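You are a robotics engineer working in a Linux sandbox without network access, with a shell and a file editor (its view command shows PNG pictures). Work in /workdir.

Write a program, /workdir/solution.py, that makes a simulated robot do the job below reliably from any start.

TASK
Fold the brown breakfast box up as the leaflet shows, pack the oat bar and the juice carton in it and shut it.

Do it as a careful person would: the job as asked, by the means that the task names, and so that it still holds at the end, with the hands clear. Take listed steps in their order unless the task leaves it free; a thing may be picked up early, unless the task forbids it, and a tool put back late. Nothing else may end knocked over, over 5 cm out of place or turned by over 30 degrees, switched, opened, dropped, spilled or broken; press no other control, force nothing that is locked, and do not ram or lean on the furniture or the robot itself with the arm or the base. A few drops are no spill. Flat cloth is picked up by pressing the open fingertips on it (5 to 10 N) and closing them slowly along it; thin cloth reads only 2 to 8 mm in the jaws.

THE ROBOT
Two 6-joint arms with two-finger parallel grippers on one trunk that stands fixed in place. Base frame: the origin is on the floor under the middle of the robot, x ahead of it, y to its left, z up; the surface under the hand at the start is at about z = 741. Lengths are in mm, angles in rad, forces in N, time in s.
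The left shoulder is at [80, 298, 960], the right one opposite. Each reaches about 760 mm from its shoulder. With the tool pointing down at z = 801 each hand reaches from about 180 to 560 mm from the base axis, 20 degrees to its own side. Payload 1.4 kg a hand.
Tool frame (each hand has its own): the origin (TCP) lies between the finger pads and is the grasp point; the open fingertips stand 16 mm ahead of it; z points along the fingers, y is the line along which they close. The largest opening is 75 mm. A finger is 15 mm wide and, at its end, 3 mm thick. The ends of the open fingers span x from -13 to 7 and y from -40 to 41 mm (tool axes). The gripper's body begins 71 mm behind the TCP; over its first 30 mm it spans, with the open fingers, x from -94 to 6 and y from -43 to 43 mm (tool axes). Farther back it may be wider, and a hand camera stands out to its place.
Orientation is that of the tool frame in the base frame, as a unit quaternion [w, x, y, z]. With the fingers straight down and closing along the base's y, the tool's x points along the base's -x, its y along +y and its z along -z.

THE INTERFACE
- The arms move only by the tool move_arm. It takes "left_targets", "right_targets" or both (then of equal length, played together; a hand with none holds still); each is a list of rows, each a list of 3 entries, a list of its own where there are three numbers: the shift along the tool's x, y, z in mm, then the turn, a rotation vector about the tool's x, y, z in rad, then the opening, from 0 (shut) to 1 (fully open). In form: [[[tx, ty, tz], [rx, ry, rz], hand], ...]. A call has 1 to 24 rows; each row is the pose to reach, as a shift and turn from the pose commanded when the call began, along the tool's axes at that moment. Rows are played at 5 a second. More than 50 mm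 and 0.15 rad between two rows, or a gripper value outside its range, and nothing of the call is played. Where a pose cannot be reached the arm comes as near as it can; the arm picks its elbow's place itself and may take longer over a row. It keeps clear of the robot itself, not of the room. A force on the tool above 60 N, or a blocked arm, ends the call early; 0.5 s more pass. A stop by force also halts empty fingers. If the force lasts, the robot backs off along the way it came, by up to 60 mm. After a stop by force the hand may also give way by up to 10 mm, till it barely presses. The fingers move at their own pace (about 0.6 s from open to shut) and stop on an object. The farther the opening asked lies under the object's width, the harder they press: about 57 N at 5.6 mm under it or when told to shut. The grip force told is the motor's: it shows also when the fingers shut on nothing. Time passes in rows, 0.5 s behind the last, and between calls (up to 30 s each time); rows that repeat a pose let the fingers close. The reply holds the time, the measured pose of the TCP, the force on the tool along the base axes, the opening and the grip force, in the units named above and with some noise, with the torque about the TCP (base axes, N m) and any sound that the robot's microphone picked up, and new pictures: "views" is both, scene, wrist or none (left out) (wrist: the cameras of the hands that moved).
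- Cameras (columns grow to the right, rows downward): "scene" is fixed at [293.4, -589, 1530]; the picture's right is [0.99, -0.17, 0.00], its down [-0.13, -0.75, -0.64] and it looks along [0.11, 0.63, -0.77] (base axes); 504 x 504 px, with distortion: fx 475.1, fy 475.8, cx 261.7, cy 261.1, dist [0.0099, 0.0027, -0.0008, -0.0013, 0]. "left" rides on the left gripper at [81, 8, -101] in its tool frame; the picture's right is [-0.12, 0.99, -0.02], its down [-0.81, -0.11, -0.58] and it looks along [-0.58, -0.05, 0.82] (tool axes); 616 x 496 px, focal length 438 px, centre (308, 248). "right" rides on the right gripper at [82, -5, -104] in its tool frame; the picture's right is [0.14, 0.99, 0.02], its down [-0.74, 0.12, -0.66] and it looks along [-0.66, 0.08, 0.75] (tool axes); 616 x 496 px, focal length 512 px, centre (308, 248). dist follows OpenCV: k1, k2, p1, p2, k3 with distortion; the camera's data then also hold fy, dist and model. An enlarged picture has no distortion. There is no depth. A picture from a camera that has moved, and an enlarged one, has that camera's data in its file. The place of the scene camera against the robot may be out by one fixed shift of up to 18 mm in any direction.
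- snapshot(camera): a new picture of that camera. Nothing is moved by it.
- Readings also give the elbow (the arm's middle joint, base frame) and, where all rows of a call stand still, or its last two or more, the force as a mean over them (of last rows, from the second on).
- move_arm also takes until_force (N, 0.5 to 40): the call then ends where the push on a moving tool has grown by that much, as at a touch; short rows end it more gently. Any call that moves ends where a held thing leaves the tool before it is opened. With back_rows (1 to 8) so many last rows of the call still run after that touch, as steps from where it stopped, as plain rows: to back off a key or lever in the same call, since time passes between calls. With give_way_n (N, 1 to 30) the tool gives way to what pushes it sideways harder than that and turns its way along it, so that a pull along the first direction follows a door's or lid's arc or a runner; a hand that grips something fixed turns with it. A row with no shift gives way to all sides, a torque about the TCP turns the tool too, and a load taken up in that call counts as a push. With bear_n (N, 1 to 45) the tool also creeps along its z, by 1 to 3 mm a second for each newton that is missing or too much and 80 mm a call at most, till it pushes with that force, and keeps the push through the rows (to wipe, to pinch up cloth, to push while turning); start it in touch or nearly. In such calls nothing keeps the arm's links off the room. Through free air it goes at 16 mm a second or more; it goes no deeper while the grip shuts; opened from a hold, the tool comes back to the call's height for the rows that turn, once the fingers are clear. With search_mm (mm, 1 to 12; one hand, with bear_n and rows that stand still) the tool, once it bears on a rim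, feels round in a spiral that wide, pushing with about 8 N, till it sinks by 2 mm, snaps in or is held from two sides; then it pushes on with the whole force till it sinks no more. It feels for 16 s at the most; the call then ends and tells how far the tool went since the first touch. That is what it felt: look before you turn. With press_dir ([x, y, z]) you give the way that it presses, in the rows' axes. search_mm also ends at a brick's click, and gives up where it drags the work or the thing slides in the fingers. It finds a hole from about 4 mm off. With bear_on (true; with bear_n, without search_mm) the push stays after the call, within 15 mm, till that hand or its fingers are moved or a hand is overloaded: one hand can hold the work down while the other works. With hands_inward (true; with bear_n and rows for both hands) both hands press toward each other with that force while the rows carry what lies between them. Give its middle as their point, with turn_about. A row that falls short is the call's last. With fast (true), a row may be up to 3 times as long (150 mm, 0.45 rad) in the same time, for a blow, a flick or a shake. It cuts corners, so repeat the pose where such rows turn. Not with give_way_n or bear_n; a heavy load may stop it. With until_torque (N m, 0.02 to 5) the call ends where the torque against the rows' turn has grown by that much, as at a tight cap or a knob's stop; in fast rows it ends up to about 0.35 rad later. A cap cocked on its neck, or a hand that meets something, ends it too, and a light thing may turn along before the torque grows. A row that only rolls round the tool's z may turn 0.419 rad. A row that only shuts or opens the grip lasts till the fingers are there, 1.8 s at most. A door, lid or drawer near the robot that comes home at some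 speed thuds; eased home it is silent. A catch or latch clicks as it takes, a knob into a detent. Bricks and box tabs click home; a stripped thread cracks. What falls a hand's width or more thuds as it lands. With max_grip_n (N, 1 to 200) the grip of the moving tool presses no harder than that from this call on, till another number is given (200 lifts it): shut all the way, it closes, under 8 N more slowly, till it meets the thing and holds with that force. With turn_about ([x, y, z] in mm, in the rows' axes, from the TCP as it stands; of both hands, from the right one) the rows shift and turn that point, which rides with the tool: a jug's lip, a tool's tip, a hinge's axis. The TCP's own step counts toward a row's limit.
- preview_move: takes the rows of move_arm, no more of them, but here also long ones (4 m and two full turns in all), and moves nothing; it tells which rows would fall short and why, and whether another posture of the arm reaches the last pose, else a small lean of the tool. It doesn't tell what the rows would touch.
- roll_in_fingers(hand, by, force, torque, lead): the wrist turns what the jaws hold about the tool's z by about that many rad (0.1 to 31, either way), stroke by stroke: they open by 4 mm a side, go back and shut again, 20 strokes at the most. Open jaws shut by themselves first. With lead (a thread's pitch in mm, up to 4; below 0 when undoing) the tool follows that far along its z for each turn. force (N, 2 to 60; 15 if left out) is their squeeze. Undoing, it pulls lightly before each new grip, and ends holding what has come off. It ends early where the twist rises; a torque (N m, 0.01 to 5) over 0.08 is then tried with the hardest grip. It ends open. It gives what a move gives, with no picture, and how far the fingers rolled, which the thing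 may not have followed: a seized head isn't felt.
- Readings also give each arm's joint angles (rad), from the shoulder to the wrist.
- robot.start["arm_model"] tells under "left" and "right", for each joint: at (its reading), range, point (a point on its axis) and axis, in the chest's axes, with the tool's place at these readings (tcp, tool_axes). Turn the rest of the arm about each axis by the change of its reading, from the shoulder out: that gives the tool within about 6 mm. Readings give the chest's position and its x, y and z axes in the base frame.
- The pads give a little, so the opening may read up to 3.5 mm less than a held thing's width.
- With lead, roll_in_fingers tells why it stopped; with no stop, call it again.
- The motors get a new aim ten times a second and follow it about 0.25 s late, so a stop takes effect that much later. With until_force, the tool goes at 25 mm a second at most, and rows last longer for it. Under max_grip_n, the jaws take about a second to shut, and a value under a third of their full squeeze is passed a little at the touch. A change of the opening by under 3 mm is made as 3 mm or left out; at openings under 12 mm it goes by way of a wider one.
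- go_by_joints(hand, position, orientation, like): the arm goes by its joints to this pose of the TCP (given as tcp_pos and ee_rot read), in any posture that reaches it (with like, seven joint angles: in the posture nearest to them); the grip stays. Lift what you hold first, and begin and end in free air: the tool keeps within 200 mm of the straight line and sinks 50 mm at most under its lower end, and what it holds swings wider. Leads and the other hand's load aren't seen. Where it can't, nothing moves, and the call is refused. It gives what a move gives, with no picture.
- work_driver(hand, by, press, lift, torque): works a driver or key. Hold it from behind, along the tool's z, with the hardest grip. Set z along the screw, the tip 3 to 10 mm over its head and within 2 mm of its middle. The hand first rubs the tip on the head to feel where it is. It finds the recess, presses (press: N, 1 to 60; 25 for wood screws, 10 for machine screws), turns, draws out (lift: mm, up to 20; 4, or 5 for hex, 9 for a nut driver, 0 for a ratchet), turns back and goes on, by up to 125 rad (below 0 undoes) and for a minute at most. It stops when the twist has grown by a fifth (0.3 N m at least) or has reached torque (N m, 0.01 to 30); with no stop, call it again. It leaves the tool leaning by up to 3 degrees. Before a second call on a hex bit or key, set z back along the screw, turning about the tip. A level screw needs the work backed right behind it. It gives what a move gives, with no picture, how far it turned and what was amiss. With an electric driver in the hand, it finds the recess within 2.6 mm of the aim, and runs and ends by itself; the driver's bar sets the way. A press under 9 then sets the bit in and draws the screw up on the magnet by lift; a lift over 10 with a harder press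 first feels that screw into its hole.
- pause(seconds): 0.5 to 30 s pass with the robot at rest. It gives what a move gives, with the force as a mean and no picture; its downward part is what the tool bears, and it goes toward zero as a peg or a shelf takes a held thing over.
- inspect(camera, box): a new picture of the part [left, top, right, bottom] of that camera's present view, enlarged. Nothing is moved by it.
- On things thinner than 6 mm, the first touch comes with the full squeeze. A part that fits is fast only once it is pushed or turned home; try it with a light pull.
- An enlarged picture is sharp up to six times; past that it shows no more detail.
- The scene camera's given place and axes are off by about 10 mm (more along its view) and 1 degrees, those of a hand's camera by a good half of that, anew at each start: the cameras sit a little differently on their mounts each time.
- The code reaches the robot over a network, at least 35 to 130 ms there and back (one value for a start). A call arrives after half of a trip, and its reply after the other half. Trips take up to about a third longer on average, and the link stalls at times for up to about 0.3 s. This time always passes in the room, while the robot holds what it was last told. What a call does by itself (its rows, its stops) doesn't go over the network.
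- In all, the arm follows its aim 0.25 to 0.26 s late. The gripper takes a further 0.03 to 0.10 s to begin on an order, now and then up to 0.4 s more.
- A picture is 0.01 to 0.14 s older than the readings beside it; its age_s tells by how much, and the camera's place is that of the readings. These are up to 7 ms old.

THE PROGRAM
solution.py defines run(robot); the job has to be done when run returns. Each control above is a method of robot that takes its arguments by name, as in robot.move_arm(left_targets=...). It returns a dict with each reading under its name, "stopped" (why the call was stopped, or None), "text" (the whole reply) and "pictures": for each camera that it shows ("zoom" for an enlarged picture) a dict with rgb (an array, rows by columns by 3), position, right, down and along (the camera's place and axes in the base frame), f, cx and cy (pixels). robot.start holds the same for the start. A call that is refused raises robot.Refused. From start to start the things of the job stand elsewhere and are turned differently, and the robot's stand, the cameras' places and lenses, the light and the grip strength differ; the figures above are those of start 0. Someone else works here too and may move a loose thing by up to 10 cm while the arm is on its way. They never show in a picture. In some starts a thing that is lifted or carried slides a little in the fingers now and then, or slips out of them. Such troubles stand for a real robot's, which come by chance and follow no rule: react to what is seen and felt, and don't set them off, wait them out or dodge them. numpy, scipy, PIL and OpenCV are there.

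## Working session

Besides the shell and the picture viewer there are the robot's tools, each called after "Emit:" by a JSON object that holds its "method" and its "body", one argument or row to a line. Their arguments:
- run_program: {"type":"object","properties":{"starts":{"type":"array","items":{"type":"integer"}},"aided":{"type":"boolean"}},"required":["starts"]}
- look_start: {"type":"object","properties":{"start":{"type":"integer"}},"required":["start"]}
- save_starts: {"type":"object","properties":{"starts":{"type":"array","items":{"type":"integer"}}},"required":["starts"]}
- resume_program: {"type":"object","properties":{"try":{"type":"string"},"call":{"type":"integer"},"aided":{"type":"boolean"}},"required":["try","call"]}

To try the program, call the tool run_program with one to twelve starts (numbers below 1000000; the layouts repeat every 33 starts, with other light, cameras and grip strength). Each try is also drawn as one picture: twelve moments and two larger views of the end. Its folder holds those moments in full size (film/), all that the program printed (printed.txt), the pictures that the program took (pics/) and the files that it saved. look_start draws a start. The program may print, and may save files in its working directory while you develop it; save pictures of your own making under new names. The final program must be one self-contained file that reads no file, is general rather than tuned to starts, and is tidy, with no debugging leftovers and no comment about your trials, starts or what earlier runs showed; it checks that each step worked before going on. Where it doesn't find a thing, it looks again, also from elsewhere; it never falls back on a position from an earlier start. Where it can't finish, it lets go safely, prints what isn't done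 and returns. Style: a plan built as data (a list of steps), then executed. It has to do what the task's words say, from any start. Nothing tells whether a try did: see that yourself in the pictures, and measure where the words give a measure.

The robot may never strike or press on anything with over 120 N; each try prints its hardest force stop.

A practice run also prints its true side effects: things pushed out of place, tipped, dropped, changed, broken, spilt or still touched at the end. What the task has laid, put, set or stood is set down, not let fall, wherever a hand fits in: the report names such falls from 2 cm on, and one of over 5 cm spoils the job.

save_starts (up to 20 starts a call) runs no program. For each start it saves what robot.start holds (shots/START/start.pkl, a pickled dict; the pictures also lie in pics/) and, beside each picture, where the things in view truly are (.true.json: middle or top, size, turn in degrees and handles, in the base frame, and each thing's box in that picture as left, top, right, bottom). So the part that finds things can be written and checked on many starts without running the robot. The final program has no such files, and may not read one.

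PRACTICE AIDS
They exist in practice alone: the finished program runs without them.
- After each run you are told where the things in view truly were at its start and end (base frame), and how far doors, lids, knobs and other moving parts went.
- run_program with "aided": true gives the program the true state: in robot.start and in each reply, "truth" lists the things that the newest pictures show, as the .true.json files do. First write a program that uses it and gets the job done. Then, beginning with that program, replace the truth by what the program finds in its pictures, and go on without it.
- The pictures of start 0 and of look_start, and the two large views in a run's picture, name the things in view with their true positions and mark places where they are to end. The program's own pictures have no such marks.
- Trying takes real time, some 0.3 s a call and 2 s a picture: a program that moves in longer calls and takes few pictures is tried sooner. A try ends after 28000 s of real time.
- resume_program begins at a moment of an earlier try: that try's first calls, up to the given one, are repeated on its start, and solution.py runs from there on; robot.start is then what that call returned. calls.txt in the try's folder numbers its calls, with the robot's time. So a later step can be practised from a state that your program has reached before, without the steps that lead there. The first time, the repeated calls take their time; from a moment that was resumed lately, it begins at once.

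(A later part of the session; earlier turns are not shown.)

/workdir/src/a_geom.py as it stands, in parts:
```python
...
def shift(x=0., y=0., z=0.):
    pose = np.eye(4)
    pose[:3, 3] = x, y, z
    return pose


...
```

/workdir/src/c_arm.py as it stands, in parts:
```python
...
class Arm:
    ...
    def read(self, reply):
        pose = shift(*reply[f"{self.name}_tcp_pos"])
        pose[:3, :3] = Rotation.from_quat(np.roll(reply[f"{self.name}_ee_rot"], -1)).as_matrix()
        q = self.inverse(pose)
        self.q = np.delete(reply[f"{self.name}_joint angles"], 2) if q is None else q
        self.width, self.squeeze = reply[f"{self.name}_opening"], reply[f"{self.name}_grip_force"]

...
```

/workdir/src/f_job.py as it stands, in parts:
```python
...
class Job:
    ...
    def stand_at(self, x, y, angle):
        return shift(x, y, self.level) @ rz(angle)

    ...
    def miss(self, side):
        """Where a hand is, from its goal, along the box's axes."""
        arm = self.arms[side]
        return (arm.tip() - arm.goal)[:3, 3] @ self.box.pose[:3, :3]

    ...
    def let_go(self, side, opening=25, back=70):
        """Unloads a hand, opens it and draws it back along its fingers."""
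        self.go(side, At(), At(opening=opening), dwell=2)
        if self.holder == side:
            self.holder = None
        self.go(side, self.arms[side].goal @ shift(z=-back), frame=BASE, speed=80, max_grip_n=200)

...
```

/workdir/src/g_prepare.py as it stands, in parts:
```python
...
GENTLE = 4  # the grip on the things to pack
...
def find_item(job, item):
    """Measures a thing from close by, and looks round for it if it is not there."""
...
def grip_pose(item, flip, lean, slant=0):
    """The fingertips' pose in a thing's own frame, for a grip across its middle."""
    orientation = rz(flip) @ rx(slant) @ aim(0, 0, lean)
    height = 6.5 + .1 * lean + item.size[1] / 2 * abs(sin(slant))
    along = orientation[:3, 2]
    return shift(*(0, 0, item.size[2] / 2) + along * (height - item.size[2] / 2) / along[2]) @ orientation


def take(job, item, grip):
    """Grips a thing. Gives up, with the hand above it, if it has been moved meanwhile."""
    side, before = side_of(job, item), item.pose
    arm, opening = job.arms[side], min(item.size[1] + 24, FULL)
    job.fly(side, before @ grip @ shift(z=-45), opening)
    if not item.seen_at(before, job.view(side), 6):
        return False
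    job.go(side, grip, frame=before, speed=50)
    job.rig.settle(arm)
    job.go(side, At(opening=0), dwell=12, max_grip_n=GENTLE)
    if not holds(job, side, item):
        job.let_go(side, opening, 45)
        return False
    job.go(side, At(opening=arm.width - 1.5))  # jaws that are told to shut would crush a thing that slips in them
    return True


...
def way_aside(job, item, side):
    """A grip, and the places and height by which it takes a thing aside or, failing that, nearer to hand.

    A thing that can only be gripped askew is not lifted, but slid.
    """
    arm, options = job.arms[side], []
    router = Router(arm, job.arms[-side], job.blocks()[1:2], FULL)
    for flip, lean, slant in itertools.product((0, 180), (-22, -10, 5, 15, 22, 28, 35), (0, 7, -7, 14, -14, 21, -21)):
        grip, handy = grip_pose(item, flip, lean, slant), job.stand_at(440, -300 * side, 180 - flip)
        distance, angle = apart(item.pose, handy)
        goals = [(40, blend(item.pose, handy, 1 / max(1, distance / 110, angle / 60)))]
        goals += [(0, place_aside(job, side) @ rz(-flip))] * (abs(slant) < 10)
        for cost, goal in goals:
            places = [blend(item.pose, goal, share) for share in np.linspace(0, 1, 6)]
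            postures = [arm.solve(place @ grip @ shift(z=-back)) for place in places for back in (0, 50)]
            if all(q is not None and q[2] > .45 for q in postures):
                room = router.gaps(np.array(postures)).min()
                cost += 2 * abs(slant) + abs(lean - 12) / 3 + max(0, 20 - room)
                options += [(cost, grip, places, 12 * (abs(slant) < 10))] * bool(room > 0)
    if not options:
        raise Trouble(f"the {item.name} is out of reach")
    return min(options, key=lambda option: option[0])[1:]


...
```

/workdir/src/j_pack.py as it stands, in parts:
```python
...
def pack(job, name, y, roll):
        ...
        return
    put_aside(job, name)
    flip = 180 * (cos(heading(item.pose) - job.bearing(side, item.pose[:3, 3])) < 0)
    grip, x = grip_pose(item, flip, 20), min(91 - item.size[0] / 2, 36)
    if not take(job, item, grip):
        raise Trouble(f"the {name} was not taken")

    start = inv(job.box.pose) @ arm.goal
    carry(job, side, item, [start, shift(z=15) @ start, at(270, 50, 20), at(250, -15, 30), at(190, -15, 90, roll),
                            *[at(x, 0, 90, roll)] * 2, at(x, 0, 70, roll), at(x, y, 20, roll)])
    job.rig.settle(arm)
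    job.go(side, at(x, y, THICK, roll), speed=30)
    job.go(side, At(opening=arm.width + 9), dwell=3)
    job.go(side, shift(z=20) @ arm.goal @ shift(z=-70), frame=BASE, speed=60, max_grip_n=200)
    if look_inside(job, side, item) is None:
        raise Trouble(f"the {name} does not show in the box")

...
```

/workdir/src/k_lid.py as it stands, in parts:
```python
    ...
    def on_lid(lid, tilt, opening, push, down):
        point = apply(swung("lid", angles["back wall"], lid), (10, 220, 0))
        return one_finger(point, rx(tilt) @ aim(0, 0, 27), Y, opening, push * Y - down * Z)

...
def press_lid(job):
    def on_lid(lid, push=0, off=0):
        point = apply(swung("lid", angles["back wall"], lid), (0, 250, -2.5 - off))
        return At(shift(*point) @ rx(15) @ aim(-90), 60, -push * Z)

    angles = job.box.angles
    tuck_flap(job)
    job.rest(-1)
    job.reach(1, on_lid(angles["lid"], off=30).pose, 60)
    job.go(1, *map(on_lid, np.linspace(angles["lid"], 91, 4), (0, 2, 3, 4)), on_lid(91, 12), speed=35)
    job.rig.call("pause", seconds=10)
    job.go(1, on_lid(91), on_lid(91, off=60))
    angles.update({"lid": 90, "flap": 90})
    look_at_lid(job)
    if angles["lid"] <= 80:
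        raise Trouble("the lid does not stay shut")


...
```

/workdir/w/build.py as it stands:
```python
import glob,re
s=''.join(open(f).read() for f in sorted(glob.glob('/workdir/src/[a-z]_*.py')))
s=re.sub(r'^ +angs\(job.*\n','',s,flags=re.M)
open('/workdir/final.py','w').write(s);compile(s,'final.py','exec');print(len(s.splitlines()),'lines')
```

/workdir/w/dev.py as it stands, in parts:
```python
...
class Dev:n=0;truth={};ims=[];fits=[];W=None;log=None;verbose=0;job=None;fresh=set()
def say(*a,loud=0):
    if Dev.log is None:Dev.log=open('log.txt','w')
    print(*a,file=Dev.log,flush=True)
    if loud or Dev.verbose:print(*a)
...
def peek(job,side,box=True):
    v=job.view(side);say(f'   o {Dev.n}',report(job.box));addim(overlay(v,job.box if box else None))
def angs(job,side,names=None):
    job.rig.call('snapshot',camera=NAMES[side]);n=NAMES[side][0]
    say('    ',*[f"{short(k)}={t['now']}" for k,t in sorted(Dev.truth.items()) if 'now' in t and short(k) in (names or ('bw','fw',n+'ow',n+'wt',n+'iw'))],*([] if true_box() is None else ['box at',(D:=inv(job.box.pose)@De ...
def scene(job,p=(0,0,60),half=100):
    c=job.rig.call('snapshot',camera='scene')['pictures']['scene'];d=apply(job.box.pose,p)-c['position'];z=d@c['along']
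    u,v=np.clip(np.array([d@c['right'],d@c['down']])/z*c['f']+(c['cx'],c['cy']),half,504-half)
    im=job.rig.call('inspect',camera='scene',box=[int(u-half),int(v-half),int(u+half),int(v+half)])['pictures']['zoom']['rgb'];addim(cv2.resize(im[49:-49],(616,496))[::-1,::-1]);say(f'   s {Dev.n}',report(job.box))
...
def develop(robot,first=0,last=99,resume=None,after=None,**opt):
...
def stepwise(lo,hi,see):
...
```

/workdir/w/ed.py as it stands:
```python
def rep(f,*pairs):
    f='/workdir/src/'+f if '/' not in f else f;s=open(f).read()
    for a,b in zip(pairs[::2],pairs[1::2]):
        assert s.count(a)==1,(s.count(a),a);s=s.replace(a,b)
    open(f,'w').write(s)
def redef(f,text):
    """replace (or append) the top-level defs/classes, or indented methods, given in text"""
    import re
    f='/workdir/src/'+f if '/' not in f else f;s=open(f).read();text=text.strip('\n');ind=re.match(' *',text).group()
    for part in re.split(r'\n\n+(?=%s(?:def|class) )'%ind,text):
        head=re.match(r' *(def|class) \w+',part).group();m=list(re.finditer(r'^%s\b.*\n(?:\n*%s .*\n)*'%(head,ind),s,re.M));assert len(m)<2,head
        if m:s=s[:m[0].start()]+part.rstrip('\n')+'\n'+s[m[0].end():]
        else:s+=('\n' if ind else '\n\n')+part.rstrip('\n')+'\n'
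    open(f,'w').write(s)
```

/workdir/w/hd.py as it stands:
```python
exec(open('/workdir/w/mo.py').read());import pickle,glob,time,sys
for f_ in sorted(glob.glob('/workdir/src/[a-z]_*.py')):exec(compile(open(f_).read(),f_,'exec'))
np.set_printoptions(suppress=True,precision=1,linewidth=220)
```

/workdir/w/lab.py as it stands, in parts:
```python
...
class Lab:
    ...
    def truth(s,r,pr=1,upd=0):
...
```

Emit:
{"method": "resume_program", "body": {
  "try": "118_start37",
  "call": 100,
  "aided": true
}}

```text
start 37: the program ran to its end; ended at 282 s after 37 calls; force stops 0; side effects: togo juice is still touched; picture: runs/127_start37/film.png
truly, at the start (base frame, mm): brown breakfast box middle [322.0, -91.0, 738.0], turned -95.0 degrees; oat bar middle [503.0, 266.0, 745.0], turned 84.0 degrees; brown breakfast box inside top [326.0, -91.0, 739.0], turned -95.0 degrees; juice carton middle [341.0, -416.0, 752.0], turned -1.0 degrees; brown breakfast box right outer wall middle [311.0, -234.0, 738.0], turned to 0.0 degrees (shut 90.0, open 0.0); brown breakfast box right wall top middle [308.0, -271.0, 738.0], turned to 0.0 degrees (shut 90.0, open 0.0); brown breakfast box right back ear middle [411.0, -234.0, 738.0], turned to 0.0 degrees (shut 90.0, open 0.0); brown breakfast box right inner wall middle [305.0, -309.0, 738.0], turned to 0.0 degrees (shut 90.0, open 0.0); brown breakfast box right front ear middle [212.0, -218.0, 738.0], turned to -0.0 degrees (shut 90.0, open 0.0); brown breakfast box back wall middle [423.0, -99.0, 738.0], turned to -0.0 degrees (shut 90.0, open 0.0); brown breakfast box front wall middle [221.0, -83.0, 738.0], turned to 0.0 degrees (shut 90.0, open 0.0); brown breakfast box right lid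 wing middle [513.0, -230.0, 738.0], turned to 0.0 degrees (shut 90.0, open 0.0); brown breakfast box lid middle [522.0, -107.0, 738.0], turned to -0.0 degrees (shut 90.0, open 0.0); brown breakfast box left outer wall middle [333.0, 51.0, 738.0], turned to 0.0 degrees (shut 90.0, open 0.0); brown breakfast box left back ear middle [432.0, 36.0, 738.0], turned to 0.0 degrees (shut 90.0, open 0.0); brown breakfast box left front ear middle [233.0, 51.0, 738.0], turned to -0.0 degrees (shut 90.0, open 0.0)
truly, at the end (base frame, mm): brown breakfast box middle [322.0, -91.0, 738.0], turned -95.0 degrees; oat bar middle [573.0, 331.0, 745.0], turned -176.0 degrees; brown breakfast box inside top [326.0, -91.0, 739.0], turned -95.0 degrees; juice carton middle [432.0, -417.0, 765.0], turned -1.0 degrees; brown breakfast box right inner wall middle [305.0, -309.0, 738.0], turned to 0.0 degrees (shut 90.0, open 0.0); brown breakfast box right back ear middle [411.0, -234.0, 738.0], turned to 0.0 degrees (shut 90.0, open 0.0); brown breakfast box right wall top middle [308.0, -271.0, 738.0], turned to 0.0 degrees (shut 90.0, open 0.0); brown breakfast box right lid wing middle [513.0, -230.0, 738.0], turned to 0.0 degrees (shut 90.0, open 0.0); brown breakfast box right outer wall middle [311.0, -234.0, 738.0], turned to 0.0 degrees (shut 90.0, open 0.0); brown breakfast box left inner wall middle [339.0, 126.0, 738.0], turned to 0.0 degrees (shut 90.0, open 0.0); brown breakfast box left wall top middle [336.0, 89.0, 738.0], turned to 0.0 degrees (shut 90.0, open 0.0); brown breakfast box left back ear middle [432.0, 36.0, 738.0], turned to 0.0 degrees (shut 90.0, open 0.0); brown breakfast box right front ear middle [212.0, -218.0, 738.0], turned to -0.0 degrees (shut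 90.0, open 0.0); brown breakfast box back wall middle [423.0, -99.0, 738.0], turned to -0.0 degrees (shut 90.0, open 0.0); brown breakfast box left outer wall middle [333.0, 51.0, 738.0], turned to 0.0 degrees (shut 90.0, open 0.0); brown breakfast box lid middle [522.0, -107.0, 738.0], turned to -0.0 degrees (shut 90.0, open 0.0)
truly, parts that move: brown breakfast box right outer wall turns from 90 (shut) to 0 (open) degrees: 0 at the start, 0 to 0 on the way, 0 at the end; brown breakfast box right wall top turns from 90 (shut) to 0 (open) degrees: 0 at the start, 0 to 0 on the way, 0 at the end; brown breakfast box right back ear turns from 90 (shut) to 0 (open) degrees: 0 at the start, 0 to 0 on the way, 0 at the end; brown breakfast box right inner wall turns from 90 (shut) to 0 (open) degrees: 0 at the start, 0 to 0 on the way, 0 at the end; brown breakfast box right front ear turns from 90 (shut) to 0 (open) degrees: -0 at the start, -0 to -0 on the way, -0 at the end; brown breakfast box back wall turns from 90 (shut) to 0 (open) degrees: -0 at the start, -0 to -0 on the way, -0 at the end; brown breakfast box front wall turns from 90 (shut) to 0 (open) degrees: 0 at the start, 0 to 0 on the way, 0 at the end; brown breakfast box right lid wing turns from 90 (shut) to 0 (open) degrees: 0 at the start, 0 to 0 on the way, 0 at the end
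     49.5 6.3 [1. 0. 1.] [341.0, -416.0, 752.0] 0 0.0 [51.0, 87.0, 32.0]
     49.5 7.0 [ 1.7 -0.3 13.2] [342.0, -416.0, 765.0] 1 0.0 [51.0, 87.0, 32.0]
     49.5 6.3 [ 1.2  0.2 13.7] [342.0, -416.0, 765.0] 0 0.0 [51.0, 87.0, 32.0]
     49.5 6.5 [ 1.2  0.2 13.7] [342.0, -416.0, 765.0] 0 0.0 [51.0, 87.0, 32.0]
     49.5 6.6 [ 1.2  0.2 13.7] [342.0, -416.0, 765.0] 0 0.0 [51.0, 87.0, 32.0]
     49.5 6.4 [17.5 -1.  12.8] [357.0, -417.0, 765.0] 0 -1.0 [51.0, 87.0, 32.0]
     49.5 6.1 [33.2 -0.8 12.9] [373.0, -416.0, 765.0] 0 -1.0 [51.0, 87.0, 32.0]
     49.5 7.0 [48.6 -0.3 12.7] [389.0, -416.0, 765.0] 0 -1.0 [51.0, 87.0, 32.0]
     49.5 6.9 [63.3 -1.  13.6] [403.0, -417.0, 765.0] 0 -1.0 [51.0, 87.0, 32.0]
     49.5 7.2 [77.2 -1.1 13.6] [417.0, -417.0, 766.0] 0 -1.0 [51.0, 87.0, 32.0]
     49.5 6.7 [92.8 -1.2 13.4] [433.0, -417.0, 765.0] 0 -1.0 [51.0, 87.0, 32.0]
done 49s
```

```bash
cd /workdir && grep held runs/127*/log.txt; cat > solution.py <<'E'
exec(open('/workdir/w/dev.py').read())
def b(job):
    item=job.items['juice carton'];grip,places,lift=way_aside(job,item,1)
    arm=job.arms[1];G=arm.goal
    def tell():
        peek(job,1,False);t=Dev.truth['juice carton'];say('    ',arm.width,arm.squeeze,(arm.tip()-G)[:3,3],t['centre'],t['tilt'],t['yaw'],arm.q.round(2).tolist(),loud=1)
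    def play(s,rows,**k):
        while rows[arm]:
            pl(s,{arm:rows[arm][:3]});rows={arm:rows[arm][3:]};tell()
    pl=Rig.play;Rig.play=play
    carried=[At(place@shift(z=lift)@grip,force=(0,0,1.3)) for place in places]
    try:job.go(1,carried[0],*carried,frame=BASE,speed=80)
    except Trouble:tell()
def run(robot):develop(robot,first=2,last=2,resume=('127_start37',116),before=b,moves=0,verbose=1)
E
```

```text
== 116: held
```

Emit:
{"method": "resume_program", "body": {
  "try": "127_start37",
  "call": 116,
  "aided": true
}}

```text
start 37: the program ran to its end; ended at 284 s after 16 calls; force stops 0; side effects: togo juice is still touched; picture: runs/128_start37/film.png
truly, at the start (base frame, mm): brown breakfast box middle [322.0, -91.0, 738.0], turned -95.0 degrees; oat bar middle [503.0, 266.0, 745.0], turned 84.0 degrees; brown breakfast box inside top [326.0, -91.0, 739.0], turned -95.0 degrees; juice carton middle [341.0, -416.0, 752.0], turned -1.0 degrees; brown breakfast box right outer wall middle [311.0, -234.0, 738.0], turned to 0.0 degrees (shut 90.0, open 0.0); brown breakfast box right wall top middle [308.0, -271.0, 738.0], turned to 0.0 degrees (shut 90.0, open 0.0); brown breakfast box right back ear middle [411.0, -234.0, 738.0], turned to 0.0 degrees (shut 90.0, open 0.0); brown breakfast box right inner wall middle [305.0, -309.0, 738.0], turned to 0.0 degrees (shut 90.0, open 0.0); brown breakfast box right front ear middle [212.0, -218.0, 738.0], turned to -0.0 degrees (shut 90.0, open 0.0); brown breakfast box back wall middle [423.0, -99.0, 738.0], turned to -0.0 degrees (shut 90.0, open 0.0); brown breakfast box front wall middle [221.0, -83.0, 738.0], turned to 0.0 degrees (shut 90.0, open 0.0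); brown breakfast box right lid wing middle [513.0, -230.0, 738.0], turned to 0.0 degrees (shut 90.0, open 0.0); brown breakfast box lid middle [522.0, -107.0, 738.0], turned to -0.0 degrees (shut 90.0, open 0.0); brown breakfast box left outer wall middle [333.0, 51.0, 738.0], turned to 0.0 degrees (shut 90.0, open 0.0); brown breakfast box left back ear middle [432.0, 36.0, 738.0], turned to 0.0 degrees (shut 90.0, open 0.0); brown breakfast box left front ear middle [233.0, 51.0, 738.0], turned to -0.0 degrees (shut 90.0, open 0.0)
truly, at the end (base frame, mm): brown breakfast box middle [322.0, -91.0, 738.0], turned -95.0 degrees; oat bar middle [573.0, 331.0, 745.0], turned -176.0 degrees; brown breakfast box inside top [326.0, -91.0, 739.0], turned -95.0 degrees; juice carton middle [582.0, -339.0, 767.0], turned 86.0 degrees; brown breakfast box right lid wing middle [513.0, -230.0, 738.0], turned to 0.0 degrees (shut 90.0, open 0.0); brown breakfast box right back ear middle [411.0, -234.0, 738.0], turned to 0.0 degrees (shut 90.0, open 0.0); brown breakfast box tuck flap middle [617.0, -115.0, 738.0], turned to -0.0 degrees (shut 90.0, open 0.0); brown breakfast box lid middle [522.0, -107.0, 738.0], turned to -0.0 degrees (shut 90.0, open 0.0); brown breakfast box right inner wall middle [305.0, -309.0, 738.0], turned to 0.0 degrees (shut 90.0, open 0.0); brown breakfast box right wall top middle [308.0, -271.0, 738.0], turned to 0.0 degrees (shut 90.0, open 0.0); brown breakfast box back wall middle [423.0, -99.0, 738.0], turned to -0.0 degrees (shut 90.0, open 0.0); brown breakfast box right outer wall middle [311.0, -234.0, 738.0], turned to 0.0 degrees (shut 90.0, open 0.0); brown breakfast box left lid wing middle [532.0, 16.0, 738.0], turned to 0.0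 degrees (shut 90.0, open 0.0); brown breakfast box right front ear middle [212.0, -218.0, 738.0], turned to -0.0 degrees (shut 90.0, open 0.0); leaflet middle [784.0, 5.0, 869.0], turned -90.0 degrees; brown breakfast box front wall middle [221.0, -83.0, 738.0], turned to 0.0 degrees (shut 90.0, open 0.0)
truly, parts that move: brown breakfast box right outer wall turns from 90 (shut) to 0 (open) degrees: 0 at the start, 0 to 0 on the way, 0 at the end; brown breakfast box right wall top turns from 90 (shut) to 0 (open) degrees: 0 at the start, 0 to 0 on the way, 0 at the end; brown breakfast box right back ear turns from 90 (shut) to 0 (open) degrees: 0 at the start, 0 to 0 on the way, 0 at the end; brown breakfast box right inner wall turns from 90 (shut) to 0 (open) degrees: 0 at the start, 0 to 0 on the way, 0 at the end; brown breakfast box right front ear turns from 90 (shut) to 0 (open) degrees: -0 at the start, -0 to -0 on the way, -0 at the end; brown breakfast box back wall turns from 90 (shut) to 0 (open) degrees: -0 at the start, -0 to -0 on the way, -0 at the end; brown breakfast box front wall turns from 90 (shut) to 0 (open) degrees: 0 at the start, 0 to 0 on the way, 0 at the end; brown breakfast box right lid wing turns from 90 (shut) to 0 (open) degrees: 0 at the start, 0 to 0 on the way, 0 at the end
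   o 118 ERR [0.1 0.1 0. ] 0.0
     49.5 6.9 [13.9  4.2 13.3] [354.0, -412.0, 765.0] 0 3.0 [-0.35, 0.44, 2.18, 0.42, 1.82, 1.1]
   o 120 ERR [0.1 0.1 0. ] 0.0
     49.5 5.9 [49.7 16.  13.3] [390.0, -400.0, 765.0] 0 16.0 [-0.28, 0.51, 2.06, 0.42, 1.8, 0.94]
   o 122 ERR [0.1 0.1 0. ] 0.0
     49.5 6.3 [86.6 27.4 12.9] [427.0, -389.0, 765.0] 0 29.0 [-0.22, 0.6, 1.91, 0.44, 1.78, 0.77]
   o 124 ERR [ 0.1 -0.   0. ] 0.2
     49.5 5.9 [123.4  40.1  13. ] [463.0, -376.0, 765.0] 0 42.0 [-0.17, 0.69, 1.75, 0.48, 1.74, 0.59]
   o 126 ERR [0.1 0.1 0. ] 0.0
     49.5 6.5 [157.5  51.2  14.1] [497.0, -366.0, 765.0] 0 55.0 [-0.14, 0.78, 1.58, 0.54, 1.69, 0.4]
   o 128 ERR [0.1 0.1 0. ] 0.0
     49.5 6.0 [194.7  63.9  14.1] [535.0, -353.0, 766.0] 1 68.0 [-0.1, 0.9, 1.36, 0.61, 1.65, 0.22]
   o 130 ERR [0.1 0.1 0. ] 0.0
     49.5 6.9 [231.9  75.8  14.9] [570.0, -342.0, 766.0] 0 81.0 [-0.07, 1.04, 1.08, 0.74, 1.6, 0.03]
   o 132 ERR [0.1 0.1 0. ] 0.0
     49.5 6.6 [242.6  79.1  15.5] [582.0, -339.0, 767.0] 1 86.0 [-0.07, 1.1, 0.96, 0.8, 1.57, -0.04]
== 132: end
done 20s
```

```bash
cd /workdir && cat > /tmp/e.py <<'E'
exec(open('/workdir/w/ed.py').read())
rep('g_prepare.py','''    """The fingertips' pose in a thing's own frame, for a grip across its middle."""
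''','''    """The fingertips' pose in a thing's own frame, for a grip across its middle.

    The grip is shallow, so that the jaws do not snap shut on a thing that has slipped down to the table.
    """
''','height = 6.5 + .1 * lean + item.size[1] / 2 * abs(sin(slant))','height = max(6.5 + item.size[1] / 2 * abs(sin(slant)), item.size[2] - 15) + .1 * lean',
'12 * (abs(slant) < 10)','18 * (abs(slant) < 10)')
rep('j_pack.py','shift(z=15) @ start','shift(z=18) @ start')
E
python /tmp/e.py; cat > solution.py <<'E'
exec(open('/workdir/w/dev.py').read())
def run(robot):develop(robot,first=2,last=3,resume=('118_start37',100),verbose=1)
E
```

```text
(no output)
```

Emit:
{"method": "resume_program", "body": {
  "try": "118_start37",
  "call": 100,
  "aided": true
}}

```text
start 37: the program ran to its end; ended at 287 s after 23 calls; force stops 0; side effects: none; picture: runs/129_start37/film.png
truly, at the start (base frame, mm): brown breakfast box middle [322.0, -91.0, 738.0], turned -95.0 degrees; oat bar middle [503.0, 266.0, 745.0], turned 84.0 degrees; brown breakfast box inside top [326.0, -91.0, 739.0], turned -95.0 degrees; juice carton middle [341.0, -416.0, 752.0], turned -1.0 degrees; brown breakfast box right outer wall middle [311.0, -234.0, 738.0], turned to 0.0 degrees (shut 90.0, open 0.0); brown breakfast box right wall top middle [308.0, -271.0, 738.0], turned to 0.0 degrees (shut 90.0, open 0.0); brown breakfast box right back ear middle [411.0, -234.0, 738.0], turned to 0.0 degrees (shut 90.0, open 0.0); brown breakfast box right inner wall middle [305.0, -309.0, 738.0], turned to 0.0 degrees (shut 90.0, open 0.0); brown breakfast box right front ear middle [212.0, -218.0, 738.0], turned to -0.0 degrees (shut 90.0, open 0.0); brown breakfast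 box back wall middle [423.0, -99.0, 738.0], turned to -0.0 degrees (shut 90.0, open 0.0); brown breakfast box front wall middle [221.0, -83.0, 738.0], turned to 0.0 degrees (shut 90.0, open 0.0); brown breakfast box right lid wing middle [513.0, -230.0, 738.0], turned to 0.0 degrees (shut 90.0, open 0.0); brown breakfast box lid middle [522.0, -107.0, 738.0], turned to -0.0 degrees (shut 90.0, open 0.0); brown breakfast box left outer wall middle [333.0, 51.0, 738.0], turned to 0.0 degrees (shut 90.0, open 0.0); brown breakfast box left back ear middle [432.0, 36.0, 738.0], turned to 0.0 degrees (shut 90.0, open 0.0); brown breakfast box left front ear middle [233.0, 51.0, 738.0], turned to -0.0 degrees (shut 90.0, open 0.0)
truly, at the end (base frame, mm): brown breakfast box middle [322.0, -91.0, 738.0], turned -95.0 degrees; oat bar middle [573.0, 331.0, 745.0], turned -176.0 degrees; brown breakfast box inside top [326.0, -91.0, 739.0], turned -95.0 degrees; juice carton middle [575.0, -337.0, 752.0], turned 87.0 degrees; brown breakfast box right lid wing middle [513.0, -230.0, 738.0], turned to 0.0 degrees (shut 90.0, open 0.0); brown breakfast box right back ear middle [411.0, -234.0, 738.0], turned to 0.0 degrees (shut 90.0, open 0.0); brown breakfast box lid middle [522.0, -107.0, 738.0], turned to -0.0 degrees (shut 90.0, open 0.0); brown breakfast box tuck flap middle [617.0, -115.0, 738.0], turned to -0.0 degrees (shut 90.0, open 0.0); brown breakfast box back wall middle [423.0, -99.0, 738.0], turned to -0.0 degrees (shut 90.0, open 0.0); brown breakfast box right wall top middle [308.0, -271.0, 738.0], turned to 0.0 degrees (shut 90.0, open 0.0); brown breakfast box right outer wall middle [311.0, -234.0, 738.0], turned to 0.0 degrees (shut 90.0, open 0.0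); brown breakfast box right inner wall middle [305.0, -309.0, 738.0], turned to 0.0 degrees (shut 90.0, open 0.0); brown breakfast box left inner wall middle [339.0, 126.0, 738.0], turned to 0.0 degrees (shut 90.0, open 0.0); brown breakfast box left wall top middle [336.0, 89.0, 738.0], turned to 0.0 degrees (shut 90.0, open 0.0); brown breakfast box left back ear middle [432.0, 36.0, 738.0], turned to 0.0 degrees (shut 90.0, open 0.0); brown breakfast box left lid wing middle [532.0, 16.0, 738.0], turned to 0.0 degrees (shut 90.0, open 0.0)
truly, parts that move: brown breakfast box right outer wall turns from 90 (shut) to 0 (open) degrees: 0 at the start, 0 to 0 on the way, 0 at the end; brown breakfast box right wall top turns from 90 (shut) to 0 (open) degrees: 0 at the start, 0 to 0 on the way, 0 at the end; brown breakfast box right back ear turns from 90 (shut) to 0 (open) degrees: 0 at the start, 0 to 0 on the way, 0 at the end; brown breakfast box right inner wall turns from 90 (shut) to 0 (open) degrees: 0 at the start, 0 to 0 on the way, 0 at the end; brown breakfast box right front ear turns from 90 (shut) to 0 (open) degrees: -0 at the start, -0 to -0 on the way, -0 at the end; brown breakfast box back wall turns from 90 (shut) to 0 (open) degrees: -0 at the start, -0 to -0 on the way, -0 at the end; brown breakfast box front wall turns from 90 (shut) to 0 (open) degrees: 0 at the start, 0 to 0 on the way, 0 at the end; brown breakfast box right lid wing turns from 90 (shut) to 0 (open) degrees: 0 at the start, 0 to 0 on the way, 0 at the end
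== 100: 2 put the juice carton aside
   i 104 juice carton 43.0 [ 410.8 -461.9] 156 [96.8 36.4 56. ] ERR [ 64.  -48.3  12.5] 66 true size [51.0, 87.0, 32.0]
   i 109 juice carton 1.1 [ 347.4 -412.9] 89 [85.5 49.8 31.1] ERR [0.6 0.7 0. ] 0 true size [51.0, 87.0, 32.0]
112 r [ 1  0 18] e[-0.1  3.4 -0.6] f[ 0.2 -0.3  0.6] w75.1
114 r [321  45  18] e[0.6 1.3 0. ] f[-0.1 -0.1 -0.1] w49.3 g6.7
115 r [321  45  18] e[0.6 1.3 0. ] f[-0.1 -0.1 -0.1] w49.3 g6.3
116 r [ 584 -335  774] e[ 4.5 -0.7  2.4] f[-0.7  0.   1.8] w49.3 g6.4
117 r [ 584 -335  756] e[-3.8  1.   0.4] f[ 0.4 -0.1  0.5] w49.3 g6.9
118 r [226 276  18] e[-0.8 -6.  -5.1] f[0.1 0.2 1.6] w75.1
119 r [ 572 -334  804] e[2.9 1.2 1.5] f[ 0.  -0.2 -1.3] w75.1
   i 123 juice carton 0.9 [ 580.4 -334. ] -4 [84.6 49.2 31.5] ERR [-0.3  0.2  0.3] -1 true size [51.0, 87.0, 32.0]
== 123: end
done 49s
```

```bash
cd /workdir && cat > solution.py <<'E'
exec(open('/workdir/w/dev.py').read())
def b(job):
    item=job.items['juice carton'];arm=job.arms[1];find_item(job,item)
    home=item.pose
    for n in range(5):
        grip,places,lift=way_aside(job,item,1)
        if not take(job,item,grip):say('no');find_item(job,item);continue
        try:
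            for k in range(4):
                carried=[At(place@shift(z=lift)@grip,force=(0,0,1.3)) for place in places[::(-1)**k]]
                job.go(1,carried[0],*carried,frame=BASE,speed=80,laden=True);say(n,k,arm.width,arm.squeeze)
            job.go(1,places[0]@grip,frame=BASE,speed=30);say('down',(arm.tip()-arm.goal)[:3,3])
        except Slip:say('slip',n,k,arm.width,arm.squeeze);peek(job,1,False);item.pose=job.stand_at(*arm.goal[:2,3],0)
        job.let_go(1,FULL,50);find_item(job,item)
def run(robot):develop(robot,first=2,last=2,resume=('118_start37',100),before=b,moves=0,verbose=1,items=0)
E
```

```text
(no output)
```

Emit:
{"method": "resume_program", "body": {
  "try": "118_start37",
  "call": 100,
  "aided": true
}}

```text
start 37: the program ran to its end; ended at 504 s after 104 calls; force stops 0; side effects: none; picture: runs/130_start37/film.png
truly, at the start (base frame, mm): brown breakfast box middle [322.0, -91.0, 738.0], turned -95.0 degrees; oat bar middle [503.0, 266.0, 745.0], turned 84.0 degrees; brown breakfast box inside top [326.0, -91.0, 739.0], turned -95.0 degrees; juice carton middle [341.0, -416.0, 752.0], turned -1.0 degrees; brown breakfast box right outer wall middle [311.0, -234.0, 738.0], turned to 0.0 degrees (shut 90.0, open 0.0); brown breakfast box right wall top middle [308.0, -271.0, 738.0], turned to 0.0 degrees (shut 90.0, open 0.0); brown breakfast box right back ear middle [411.0, -234.0, 738.0], turned to 0.0 degrees (shut 90.0, open 0.0); brown breakfast box right inner wall middle [305.0, -309.0, 738.0], turned to 0.0 degrees (shut 90.0, open 0.0); brown breakfast box right front ear middle [212.0, -218.0, 738.0], turned to -0.0 degrees (shut 90.0, open 0.0); brown breakfast box back wall middle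 [423.0, -99.0, 738.0], turned to -0.0 degrees (shut 90.0, open 0.0); brown breakfast box front wall middle [221.0, -83.0, 738.0], turned to 0.0 degrees (shut 90.0, open 0.0); brown breakfast box right lid wing middle [513.0, -230.0, 738.0], turned to 0.0 degrees (shut 90.0, open 0.0); brown breakfast box lid middle [522.0, -107.0, 738.0], turned to -0.0 degrees (shut 90.0, open 0.0); brown breakfast box left outer wall middle [333.0, 51.0, 738.0], turned to 0.0 degrees (shut 90.0, open 0.0); brown breakfast box left back ear middle [432.0, 36.0, 738.0], turned to 0.0 degrees (shut 90.0, open 0.0); brown breakfast box left front ear middle [233.0, 51.0, 738.0], turned to -0.0 degrees (shut 90.0, open 0.0)
truly, at the end (base frame, mm): brown breakfast box middle [322.0, -91.0, 738.0], turned -95.0 degrees; oat bar middle [573.0, 331.0, 745.0], turned -176.0 degrees; brown breakfast box inside top [326.0, -91.0, 739.0], turned -95.0 degrees; juice carton middle [322.0, -417.0, 752.0], turned -4.0 degrees; brown breakfast box right inner wall middle [305.0, -309.0, 738.0], turned to 0.0 degrees (shut 90.0, open 0.0); brown breakfast box right wall top middle [308.0, -271.0, 738.0], turned to 0.0 degrees (shut 90.0, open 0.0); brown breakfast box right outer wall middle [311.0, -234.0, 738.0], turned to 0.0 degrees (shut 90.0, open 0.0); brown breakfast box right front ear middle [212.0, -218.0, 738.0], turned to -0.0 degrees (shut 90.0, open 0.0); brown breakfast box left inner wall middle [339.0, 126.0, 738.0], turned to 0.0 degrees (shut 90.0, open 0.0); brown breakfast box right lid wing middle [513.0, -230.0, 738.0], turned to 0.0 degrees (shut 90.0, open 0.0); brown breakfast box left wall top middle [336.0, 89.0, 738.0], turned to 0.0 degrees (shut 90.0, open 0.0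); brown breakfast box left lid wing middle [532.0, 16.0, 738.0], turned to 0.0 degrees (shut 90.0, open 0.0); brown breakfast box back wall middle [423.0, -99.0, 738.0], turned to -0.0 degrees (shut 90.0, open 0.0); brown breakfast box left outer wall middle [333.0, 51.0, 738.0], turned to 0.0 degrees (shut 90.0, open 0.0); brown breakfast box front wall middle [221.0, -83.0, 738.0], turned to 0.0 degrees (shut 90.0, open 0.0); brown breakfast box lid middle [522.0, -107.0, 738.0], turned to -0.0 degrees (shut 90.0, open 0.0)
truly, parts that move: brown breakfast box right outer wall turns from 90 (shut) to 0 (open) degrees: 0 at the start, 0 to 0 on the way, 0 at the end; brown breakfast box right wall top turns from 90 (shut) to 0 (open) degrees: 0 at the start, 0 to 0 on the way, 0 at the end; brown breakfast box right back ear turns from 90 (shut) to 0 (open) degrees: 0 at the start, 0 to 0 on the way, 0 at the end; brown breakfast box right inner wall turns from 90 (shut) to 0 (open) degrees: 0 at the start, 0 to 0 on the way, 0 at the end; brown breakfast box right front ear turns from 90 (shut) to 0 (open) degrees: -0 at the start, -0 to -0 on the way, -0 at the end; brown breakfast box back wall turns from 90 (shut) to 0 (open) degrees: -0 at the start, -0 to -0 on the way, -0 at the end; brown breakfast box front wall turns from 90 (shut) to 0 (open) degrees: 0 at the start, 0 to 0 on the way, 0 at the end; brown breakfast box right lid wing turns from 90 (shut) to 0 (open) degrees: 0 at the start, 0 to 0 on the way, 0 at the end
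   i 104 juice carton 43.2 [ 411.5 -462.7] 151 [96.8 36.4 56. ] ERR [ 64.7 -49.1  12.5] 62 true size [51.0, 87.0, 32.0]
   i 109 juice carton 1.1 [ 347.3 -412.7] 89 [85.6 49.8 31.1] ERR [0.5 0.9 0. ] 0 true size [51.0, 87.0, 32.0]
0 0 49.5 6.5
0 1 49.5 6.0
0 2 49.3 6.1
0 3 49.3 6.3
down [-5.   0.7  4. ]
   i 128 juice carton 1.2 [ 342.5 -411.5] 88 [85.2 49.6 31.4] ERR [0.7 1.1 0.2] -1 true size [51.0, 87.0, 32.0]
1 0 49.3 6.8
1 1 49.3 6.5
1 2 49.3 6.7
1 3 49.3 6.4
down [-1.8  0.1  7.8]
   i 147 juice carton 1.1 [ 341.3 -413.1] 88 [85.3 49.6 31.3] ERR [0.5 0.5 0.2] -0 true size [51.0, 87.0, 32.0]
2 0 49.5 6.2
2 1 49.5 6.9
2 2 49.5 6.3
2 3 49.5 6.4
down [-5.5  1.4 -0.4]
   i 166 juice carton 1.1 [ 335.9 -413.9] 87 [85.4 49.7 31.1] ERR [0.1 0.7 0. ] -1 true size [51.0, 87.0, 32.0]
3 0 49.5 6.7
3 1 49.5 5.5
3 2 49.5 6.3
3 3 49.5 6.9
down [-5.7  1.1  0.1]
   i 185 juice carton 1.1 [ 330.3 -413.1] 86 [85.2 49.6 31.1] ERR [0.5 0.5 0.1] -1 true size [51.0, 87.0, 32.0]
4 0 50.0 3.3
4 1 50.0 3.1
4 2 50.0 3.1
4 3 50.0 2.7
down [-3.6  0.5 -0.6]
   i 204 juice carton 1.1 [ 328.  -413.9] 86 [85.2 49.6 31.3] ERR [0.2 0.8 0.2] -0 true size [51.0, 87.0, 32.0]
== 204: end
done 293s
```

```bash
cd /workdir && cat > /tmp/e.py <<'E'
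exec(open('/workdir/w/ed.py').read())
rep('g_prepare.py','''    job.go(side, At(opening=0), dwell=12, max_grip_n=GENTLE)
''','''    job.go(side, At(opening=0), dwell=20, max_grip_n=GENTLE)
''','''    """The fingertips' pose in a thing's own frame, for a grip across its middle.

    The grip is shallow, so that the jaws do not snap shut on a thing that has slipped down to the table.
    """
''','''    """The fingertips' pose in a thing's own frame, for a shallow grip across its middle."""
''')
rep('k_lid.py','''    job.go(1, on_lid(91), on_lid(91, off=60))
''','''    ajar = job.miss(1)[2] > 10
    job.go(1, on_lid(91), on_lid(91, off=60))
''','''    if angles["lid"] <= 80:''','''    if ajar or angles["lid"] <= 80:''')
E
python /tmp/e.py; for f in runs/118_*/log.txt runs/110_*/log.txt; do grep -A1 '== .*: 23 ' $f | tail -1 | grep -oE 'e\[[^]]*\]' | tr '\n' ' '; done;  cat > solution.py <<'E'
exec(open('/workdir/w/dev.py').read())
def run(robot):develop(robot,first=22,resume=('118_start49',488))
E
```

```text
e[ 4.4 -5.4 -0.7] e[ 2.5 -4.9  0.4] e[ 1.5 -1.8 20.3] e[ 3.  -3.9  0.5] e[ 3.7 -5.2 -0.3] e[ 1.8 -3.4  4.5] e[ 2.5 -3.6  1. ] e[ 3.8 -3.7 -0.3] e[ 5.2 -3.1  1.6] e[ 4.5 -5.6 -0.2] e[ 3.4 -3.   3.2] e[ 5.4 -4.9 -0.9] e[ 5.5 -4.5 -0.9] e[ 3.4 -6.7  1.4] e[ 5.2 -5.2 -2.2] e[ 5.  -5.8 -0.4] e[ 3.7 -4.5 -0.5] e[ 4.5 -5.7 -0.7] e[ 4.5 -4.3 -0.7] e[ 3.5 -5.4 -1.1] e[ 2.7 -4.6 -1.5] 
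```

Emit:
{"method": "resume_program", "body": {
  "try": "118_start49",
  "call": 488,
  "aided": true
}}

```text
start 49: the program ran to its end; ended at 1301 s after 56 calls; force stops 0; side effects: none; picture: runs/131_start49/film.png
truly, at the start (base frame, mm): brown breakfast box middle [339.0, -93.0, 733.0], turned -90.0 degrees; oat bar middle [369.0, 262.0, 740.0], turned -113.0 degrees; brown breakfast box inside top [343.0, -93.0, 734.0], turned -90.0 degrees; juice carton middle [493.0, -380.0, 747.0], turned 143.0 degrees; brown breakfast box left front ear middle [238.0, 41.0, 733.0], turned to -0.0 degrees (shut 90.0, open 0.0); brown breakfast box left outer wall middle [338.0, 50.0, 733.0], turned to 0.0 degrees (shut 90.0, open 0.0); brown breakfast box left wall top middle [338.0, 88.0, 733.0], turned to 0.0 degrees (shut 90.0, open 0.0); brown breakfast box left inner wall middle [337.0, 125.0, 733.0], turned to 0.0 degrees (shut 90.0, open 0.0); brown breakfast box front wall middle [238.0, -94.0, 733.0], turned to 0.0 degrees (shut 90.0, open 0.0); brown breakfast box left back ear middle [438.0, 43.0, 733.0], turned to 0.0 degrees (shut 90.0, open 0.0); brown breakfast box back wall middle [440.0, -92.0, 733.0], turned to -0.0 degrees (shut 90.0, open 0.0); brown breakfast box right inner wall middle [341.0, -311.0, 733.0], turned to 0.0 degrees (shut 90.0, open 0.0); brown breakfast box left lid wing middle [540.0, 31.0, 733.0], turned to 0.0 degrees (shut 90.0, open 0.0); brown breakfast box right wall top middle [341.0, -274.0, 733.0], turned to 0.0 degrees (shut 90.0, open 0.0); brown breakfast box right front ear middle [241.0, -229.0, 733.0], turned to -0.0 degrees (shut 90.0, open 0.0); brown breakfast box right outer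 wall middle [340.0, -236.0, 733.0], turned to 0.0 degrees (shut 90.0, open 0.0)
truly, at the end (base frame, mm): brown breakfast box left wall top middle [440.0, 120.0, 801.0], turned to 94.7 degrees (shut 90.0, open 0.0); brown breakfast box right wall top middle [434.0, -90.0, 802.0], turned to 86.7 degrees (shut 90.0, open 0.0); brown breakfast box left lid wing middle [440.0, 113.0, 773.0], turned to 89.1 degrees (shut 90.0, open 0.0); brown breakfast box left front ear middle [403.0, 121.0, 766.0], turned to 89.6 degrees (shut 90.0, open 0.0); brown breakfast box left outer wall middle [440.0, 124.0, 767.0], turned to 89.6 degrees (shut 90.0, open 0.0); brown breakfast box left inner wall middle [440.0, 117.0, 767.0], turned to 84.7 degrees (shut 90.0, open 0.0); brown breakfast box lid middle [437.0, 15.0, 799.0], turned to 90.9 degrees (shut 90.0, open 0.0); brown breakfast box right lid wing middle [434.0, -82.0, 773.0], turned to 89.1 degrees (shut 90.0, open 0.0); brown breakfast box right inner wall middle [434.0, -86.0, 768.0], turned to 92.7 degrees (shut 90.0, open 0.0); brown breakfast box right outer wall middle [434.0, -93.0, 767.0], turned to 89.6 degrees (shut 90.0, open 0.0); brown breakfast box front wall middle [370.0, 17.0, 767.0], turned to 89.2 degrees (shut 90.0, open 0.0); brown breakfast box tuck flap middle [373.0, 17.0, 766.0], turned to 88.7 degrees (shut 90.0, open 0.0); brown breakfast box back wall middle [503.0, 13.0, 767.0], turned to 91.1 degrees (shut 90.0, open 0.0); leaflet middle [790.0, -153.0, 864.0], turned -95.0 degrees
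truly, parts that move: brown breakfast box left front ear turns from 90 (shut) to 0 (open) degrees: -0 at the start, -76.7 to 146.3 on the way, 89.6 at the end; brown breakfast box left outer wall turns from 90 (shut) to 0 (open) degrees: 0 at the start, -1.2 to 90.4 on the way, 89.6 at the end; brown breakfast box left wall top turns from 90 (shut) to 0 (open) degrees: 0 at the start, 0 to 99.6 on the way, 94.7 at the end; brown breakfast box left inner wall turns from 90 (shut) to 0 (open) degrees: 0 at the start, 0 to 110.2 on the way, 84.7 at the end; brown breakfast box front wall turns from 90 (shut) to 0 (open) degrees: 0 at the start, -0.7 to 162 on the way, 89.2 at the end; brown breakfast box left back ear turns from 90 (shut) to 0 (open) degrees: 0 at the start, -0.8 to 145.7 on the way, 89.6 at the end; brown breakfast box back wall turns from 90 (shut) to 0 (open) degrees: -0 at the start, -0.2 to 95.2 on the way, 91.1 at the end; brown breakfast box right inner wall turns from 90 (shut) to 0 (open) degrees: 0 at the start, 0 to 110.3 on the way, 92.7 at the end
done 133s
```

```bash
cd /workdir && w/lg | grep -v '| l' | cut -c1-150
```

```text
131_start49
== 488: 22 tuck the flap in
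491 r [100 -47 133] e[-0.5 -1.2 0.6] f[-1.1 1.9 -0.1] w0.0
494 r [136 -16 183] e[-0.6 2.5 0.2] f[1.7 -2.2 0.5] w0.0
 # 503 0.80/1302 moved [-1.1 4.3 -0.5] 1.5 ERR [0.3 -0.8 -0.9] 0.0 lid=37(36) rw=88(87)
505 l [10 82 50] e[-1. 9.9 9.9] f[0.5 -0.9 -0.7] w0.0
 # 531 0.97/1418 moved [-0.8 -4.4 0.7] 2.1 ERR [0.6 -1.3 -0.2] -0.0 bw=91 lid=85(91) flap=89
== 531: 23 press the lid shut
534 r [0 -49 71] e[4.7 -2.7 -0.3] f[-0.5 0.3 -11.4] w59.8
536 r [0 -51 131] e[-6. 7.4 10.2] f[0.5 -0.7 -1.6] w60.1
 # 544 0.96/1452 moved [0. 0.4 0.4] -0.0 ERR [0.7 -0.8 0.3] -0.1 lid=85(91)
== 544: end
done 133s
```

```bash
cd /workdir && python w/build.py && cp final.py solution.py
```

```text
2115 lines
```

Emit:
{"method": "run_program", "body": {
  "starts": [51]
}}

```text
start 51: the program ran to its end; ended at 1393 s after 568 calls; force stops 0; side effects: none; picture: runs/132_start51/film.png
truly, at the start (base frame, mm): brown breakfast box middle [359.0, 132.0, 740.0], turned -102.0 degrees; oat bar middle [291.0, 489.0, 748.0], turned -36.0 degrees; brown breakfast box inside top [363.0, 132.0, 742.0], turned -102.0 degrees; juice carton middle [449.0, -300.0, 755.0], turned -154.0 degrees; brown breakfast box left front ear middle [291.0, 286.0, 740.0], turned to -0.0 degrees (shut 90.0, open 0.0); brown breakfast box left outer wall middle [390.0, 272.0, 740.0], turned to 0.0 degrees (shut 90.0, open 0.0); brown breakfast box left wall top middle [398.0, 309.0, 740.0], turned to 0.0 degrees (shut 90.0, open 0.0); brown breakfast box front wall middle [261.0, 154.0, 740.0], turned to 0.0 degrees (shut 90.0, open 0.0); brown breakfast box left inner wall middle [406.0, 345.0, 740.0], turned to 0.0 degrees (shut 90.0, open 0.0); brown breakfast box left back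 ear middle [486.0, 243.0, 740.0], turned to 0.0 degrees (shut 90.0, open 0.0); brown breakfast box back wall middle [458.0, 111.0, 740.0], turned to -0.0 degrees (shut 90.0, open 0.0); brown breakfast box right front ear middle [233.0, 22.0, 740.0], turned to -0.0 degrees (shut 90.0, open 0.0); brown breakfast box right inner wall middle [312.0, -81.0, 740.0], turned to 0.0 degrees (shut 90.0, open 0.0); brown breakfast box right outer wall middle [328.0, -7.0, 740.0], turned to 0.0 degrees (shut 90.0, open 0.0); brown breakfast box left lid wing middle [582.0, 209.0, 740.0], turned to 0.0 degrees (shut 90.0, open 0.0); brown breakfast box right wall top middle [320.0, -44.0, 740.0], turned to 0.0 degrees (shut 90.0, open 0.0)
truly, at the end (base frame, mm): brown breakfast box left wall top middle [437.0, 116.0, 809.0], turned to 85.9 degrees (shut 90.0, open 0.0); brown breakfast box left front ear middle [400.0, 114.0, 774.0], turned to 89.6 degrees (shut 90.0, open 0.0); brown breakfast box right wall top middle [446.0, -94.0, 809.0], turned to 86.8 degrees (shut 90.0, open 0.0); brown breakfast box left outer wall middle [436.0, 119.0, 775.0], turned to 89.6 degrees (shut 90.0, open 0.0); brown breakfast box left inner wall middle [437.0, 112.0, 776.0], turned to 93.6 degrees (shut 90.0, open 0.0); brown breakfast box left lid wing middle [437.0, 108.0, 781.0], turned to 89.1 degrees (shut 90.0, open 0.0); brown breakfast box right outer wall middle [446.0, -98.0, 775.0], turned to 89.6 degrees (shut 90.0, open 0.0); brown breakfast box right inner wall middle [446.0, -91.0, 775.0], turned to 92.6 degrees (shut 90.0, open 0.0); brown breakfast box right lid wing middle [446.0, -87.0, 781.0], turned to 89.1 degrees (shut 90.0, open 0.0); brown breakfast box front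 wall middle [375.0, 8.0, 774.0], turned to 89.2 degrees (shut 90.0, open 0.0); brown breakfast box tuck flap middle [378.0, 8.0, 775.0], turned to 89.3 degrees (shut 90.0, open 0.0); brown breakfast box lid middle [442.0, 11.0, 807.0], turned to 90.3 degrees (shut 90.0, open 0.0)
truly, parts that move: brown breakfast box left front ear turns from 90 (shut) to 0 (open) degrees: -0 at the start, -76.4 to 143.2 on the way, 89.6 at the end; brown breakfast box left outer wall turns from 90 (shut) to 0 (open) degrees: 0 at the start, -0.3 to 90.4 on the way, 89.6 at the end; brown breakfast box left wall top turns from 90 (shut) to 0 (open) degrees: 0 at the start, 0 to 99.3 on the way, 85.9 at the end; brown breakfast box front wall turns from 90 (shut) to 0 (open) degrees: 0 at the start, -0.7 to 161.9 on the way, 89.2 at the end; brown breakfast box left inner wall turns from 90 (shut) to 0 (open) degrees: 0 at the start, 0 to 110.2 on the way, 93.6 at the end; brown breakfast box left back ear turns from 90 (shut) to 0 (open) degrees: 0 at the start, -2.5 to 150 on the way, 89.6 at the end; brown breakfast box back wall turns from 90 (shut) to 0 (open) degrees: -0 at the start, -0 to 95.3 on the way, 91.1 at the end; brown breakfast box right front ear turns from 90 (shut) to 0 (open) degrees: -0 at the start, -76.4 to 143.3 on the way, 89.6 at the end
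Could not fold the right back ear in (attempt 1): the ear does not stay folded.
Could not roll the left side wall over its ears (attempt 1): the inner wall does not come home.
The box is folded, packed and shut.
```

```bash
cd /workdir && cp final.py bak/final_132.py; cat > solution.py <<'E'
exec(open('/workdir/w/dev.py').read())
TRIES=1
def see(job):
    angs(job,1,('rbe','bw','fw','row','rfe','rw'))
    if Dev.n>222:scene(job,(100,30,30),50)
def run(robot):develop(robot,first=9,last=10,resume=('118_start51',211),before=stepwise(3,3,see))
E
```

```text
(no output)
```

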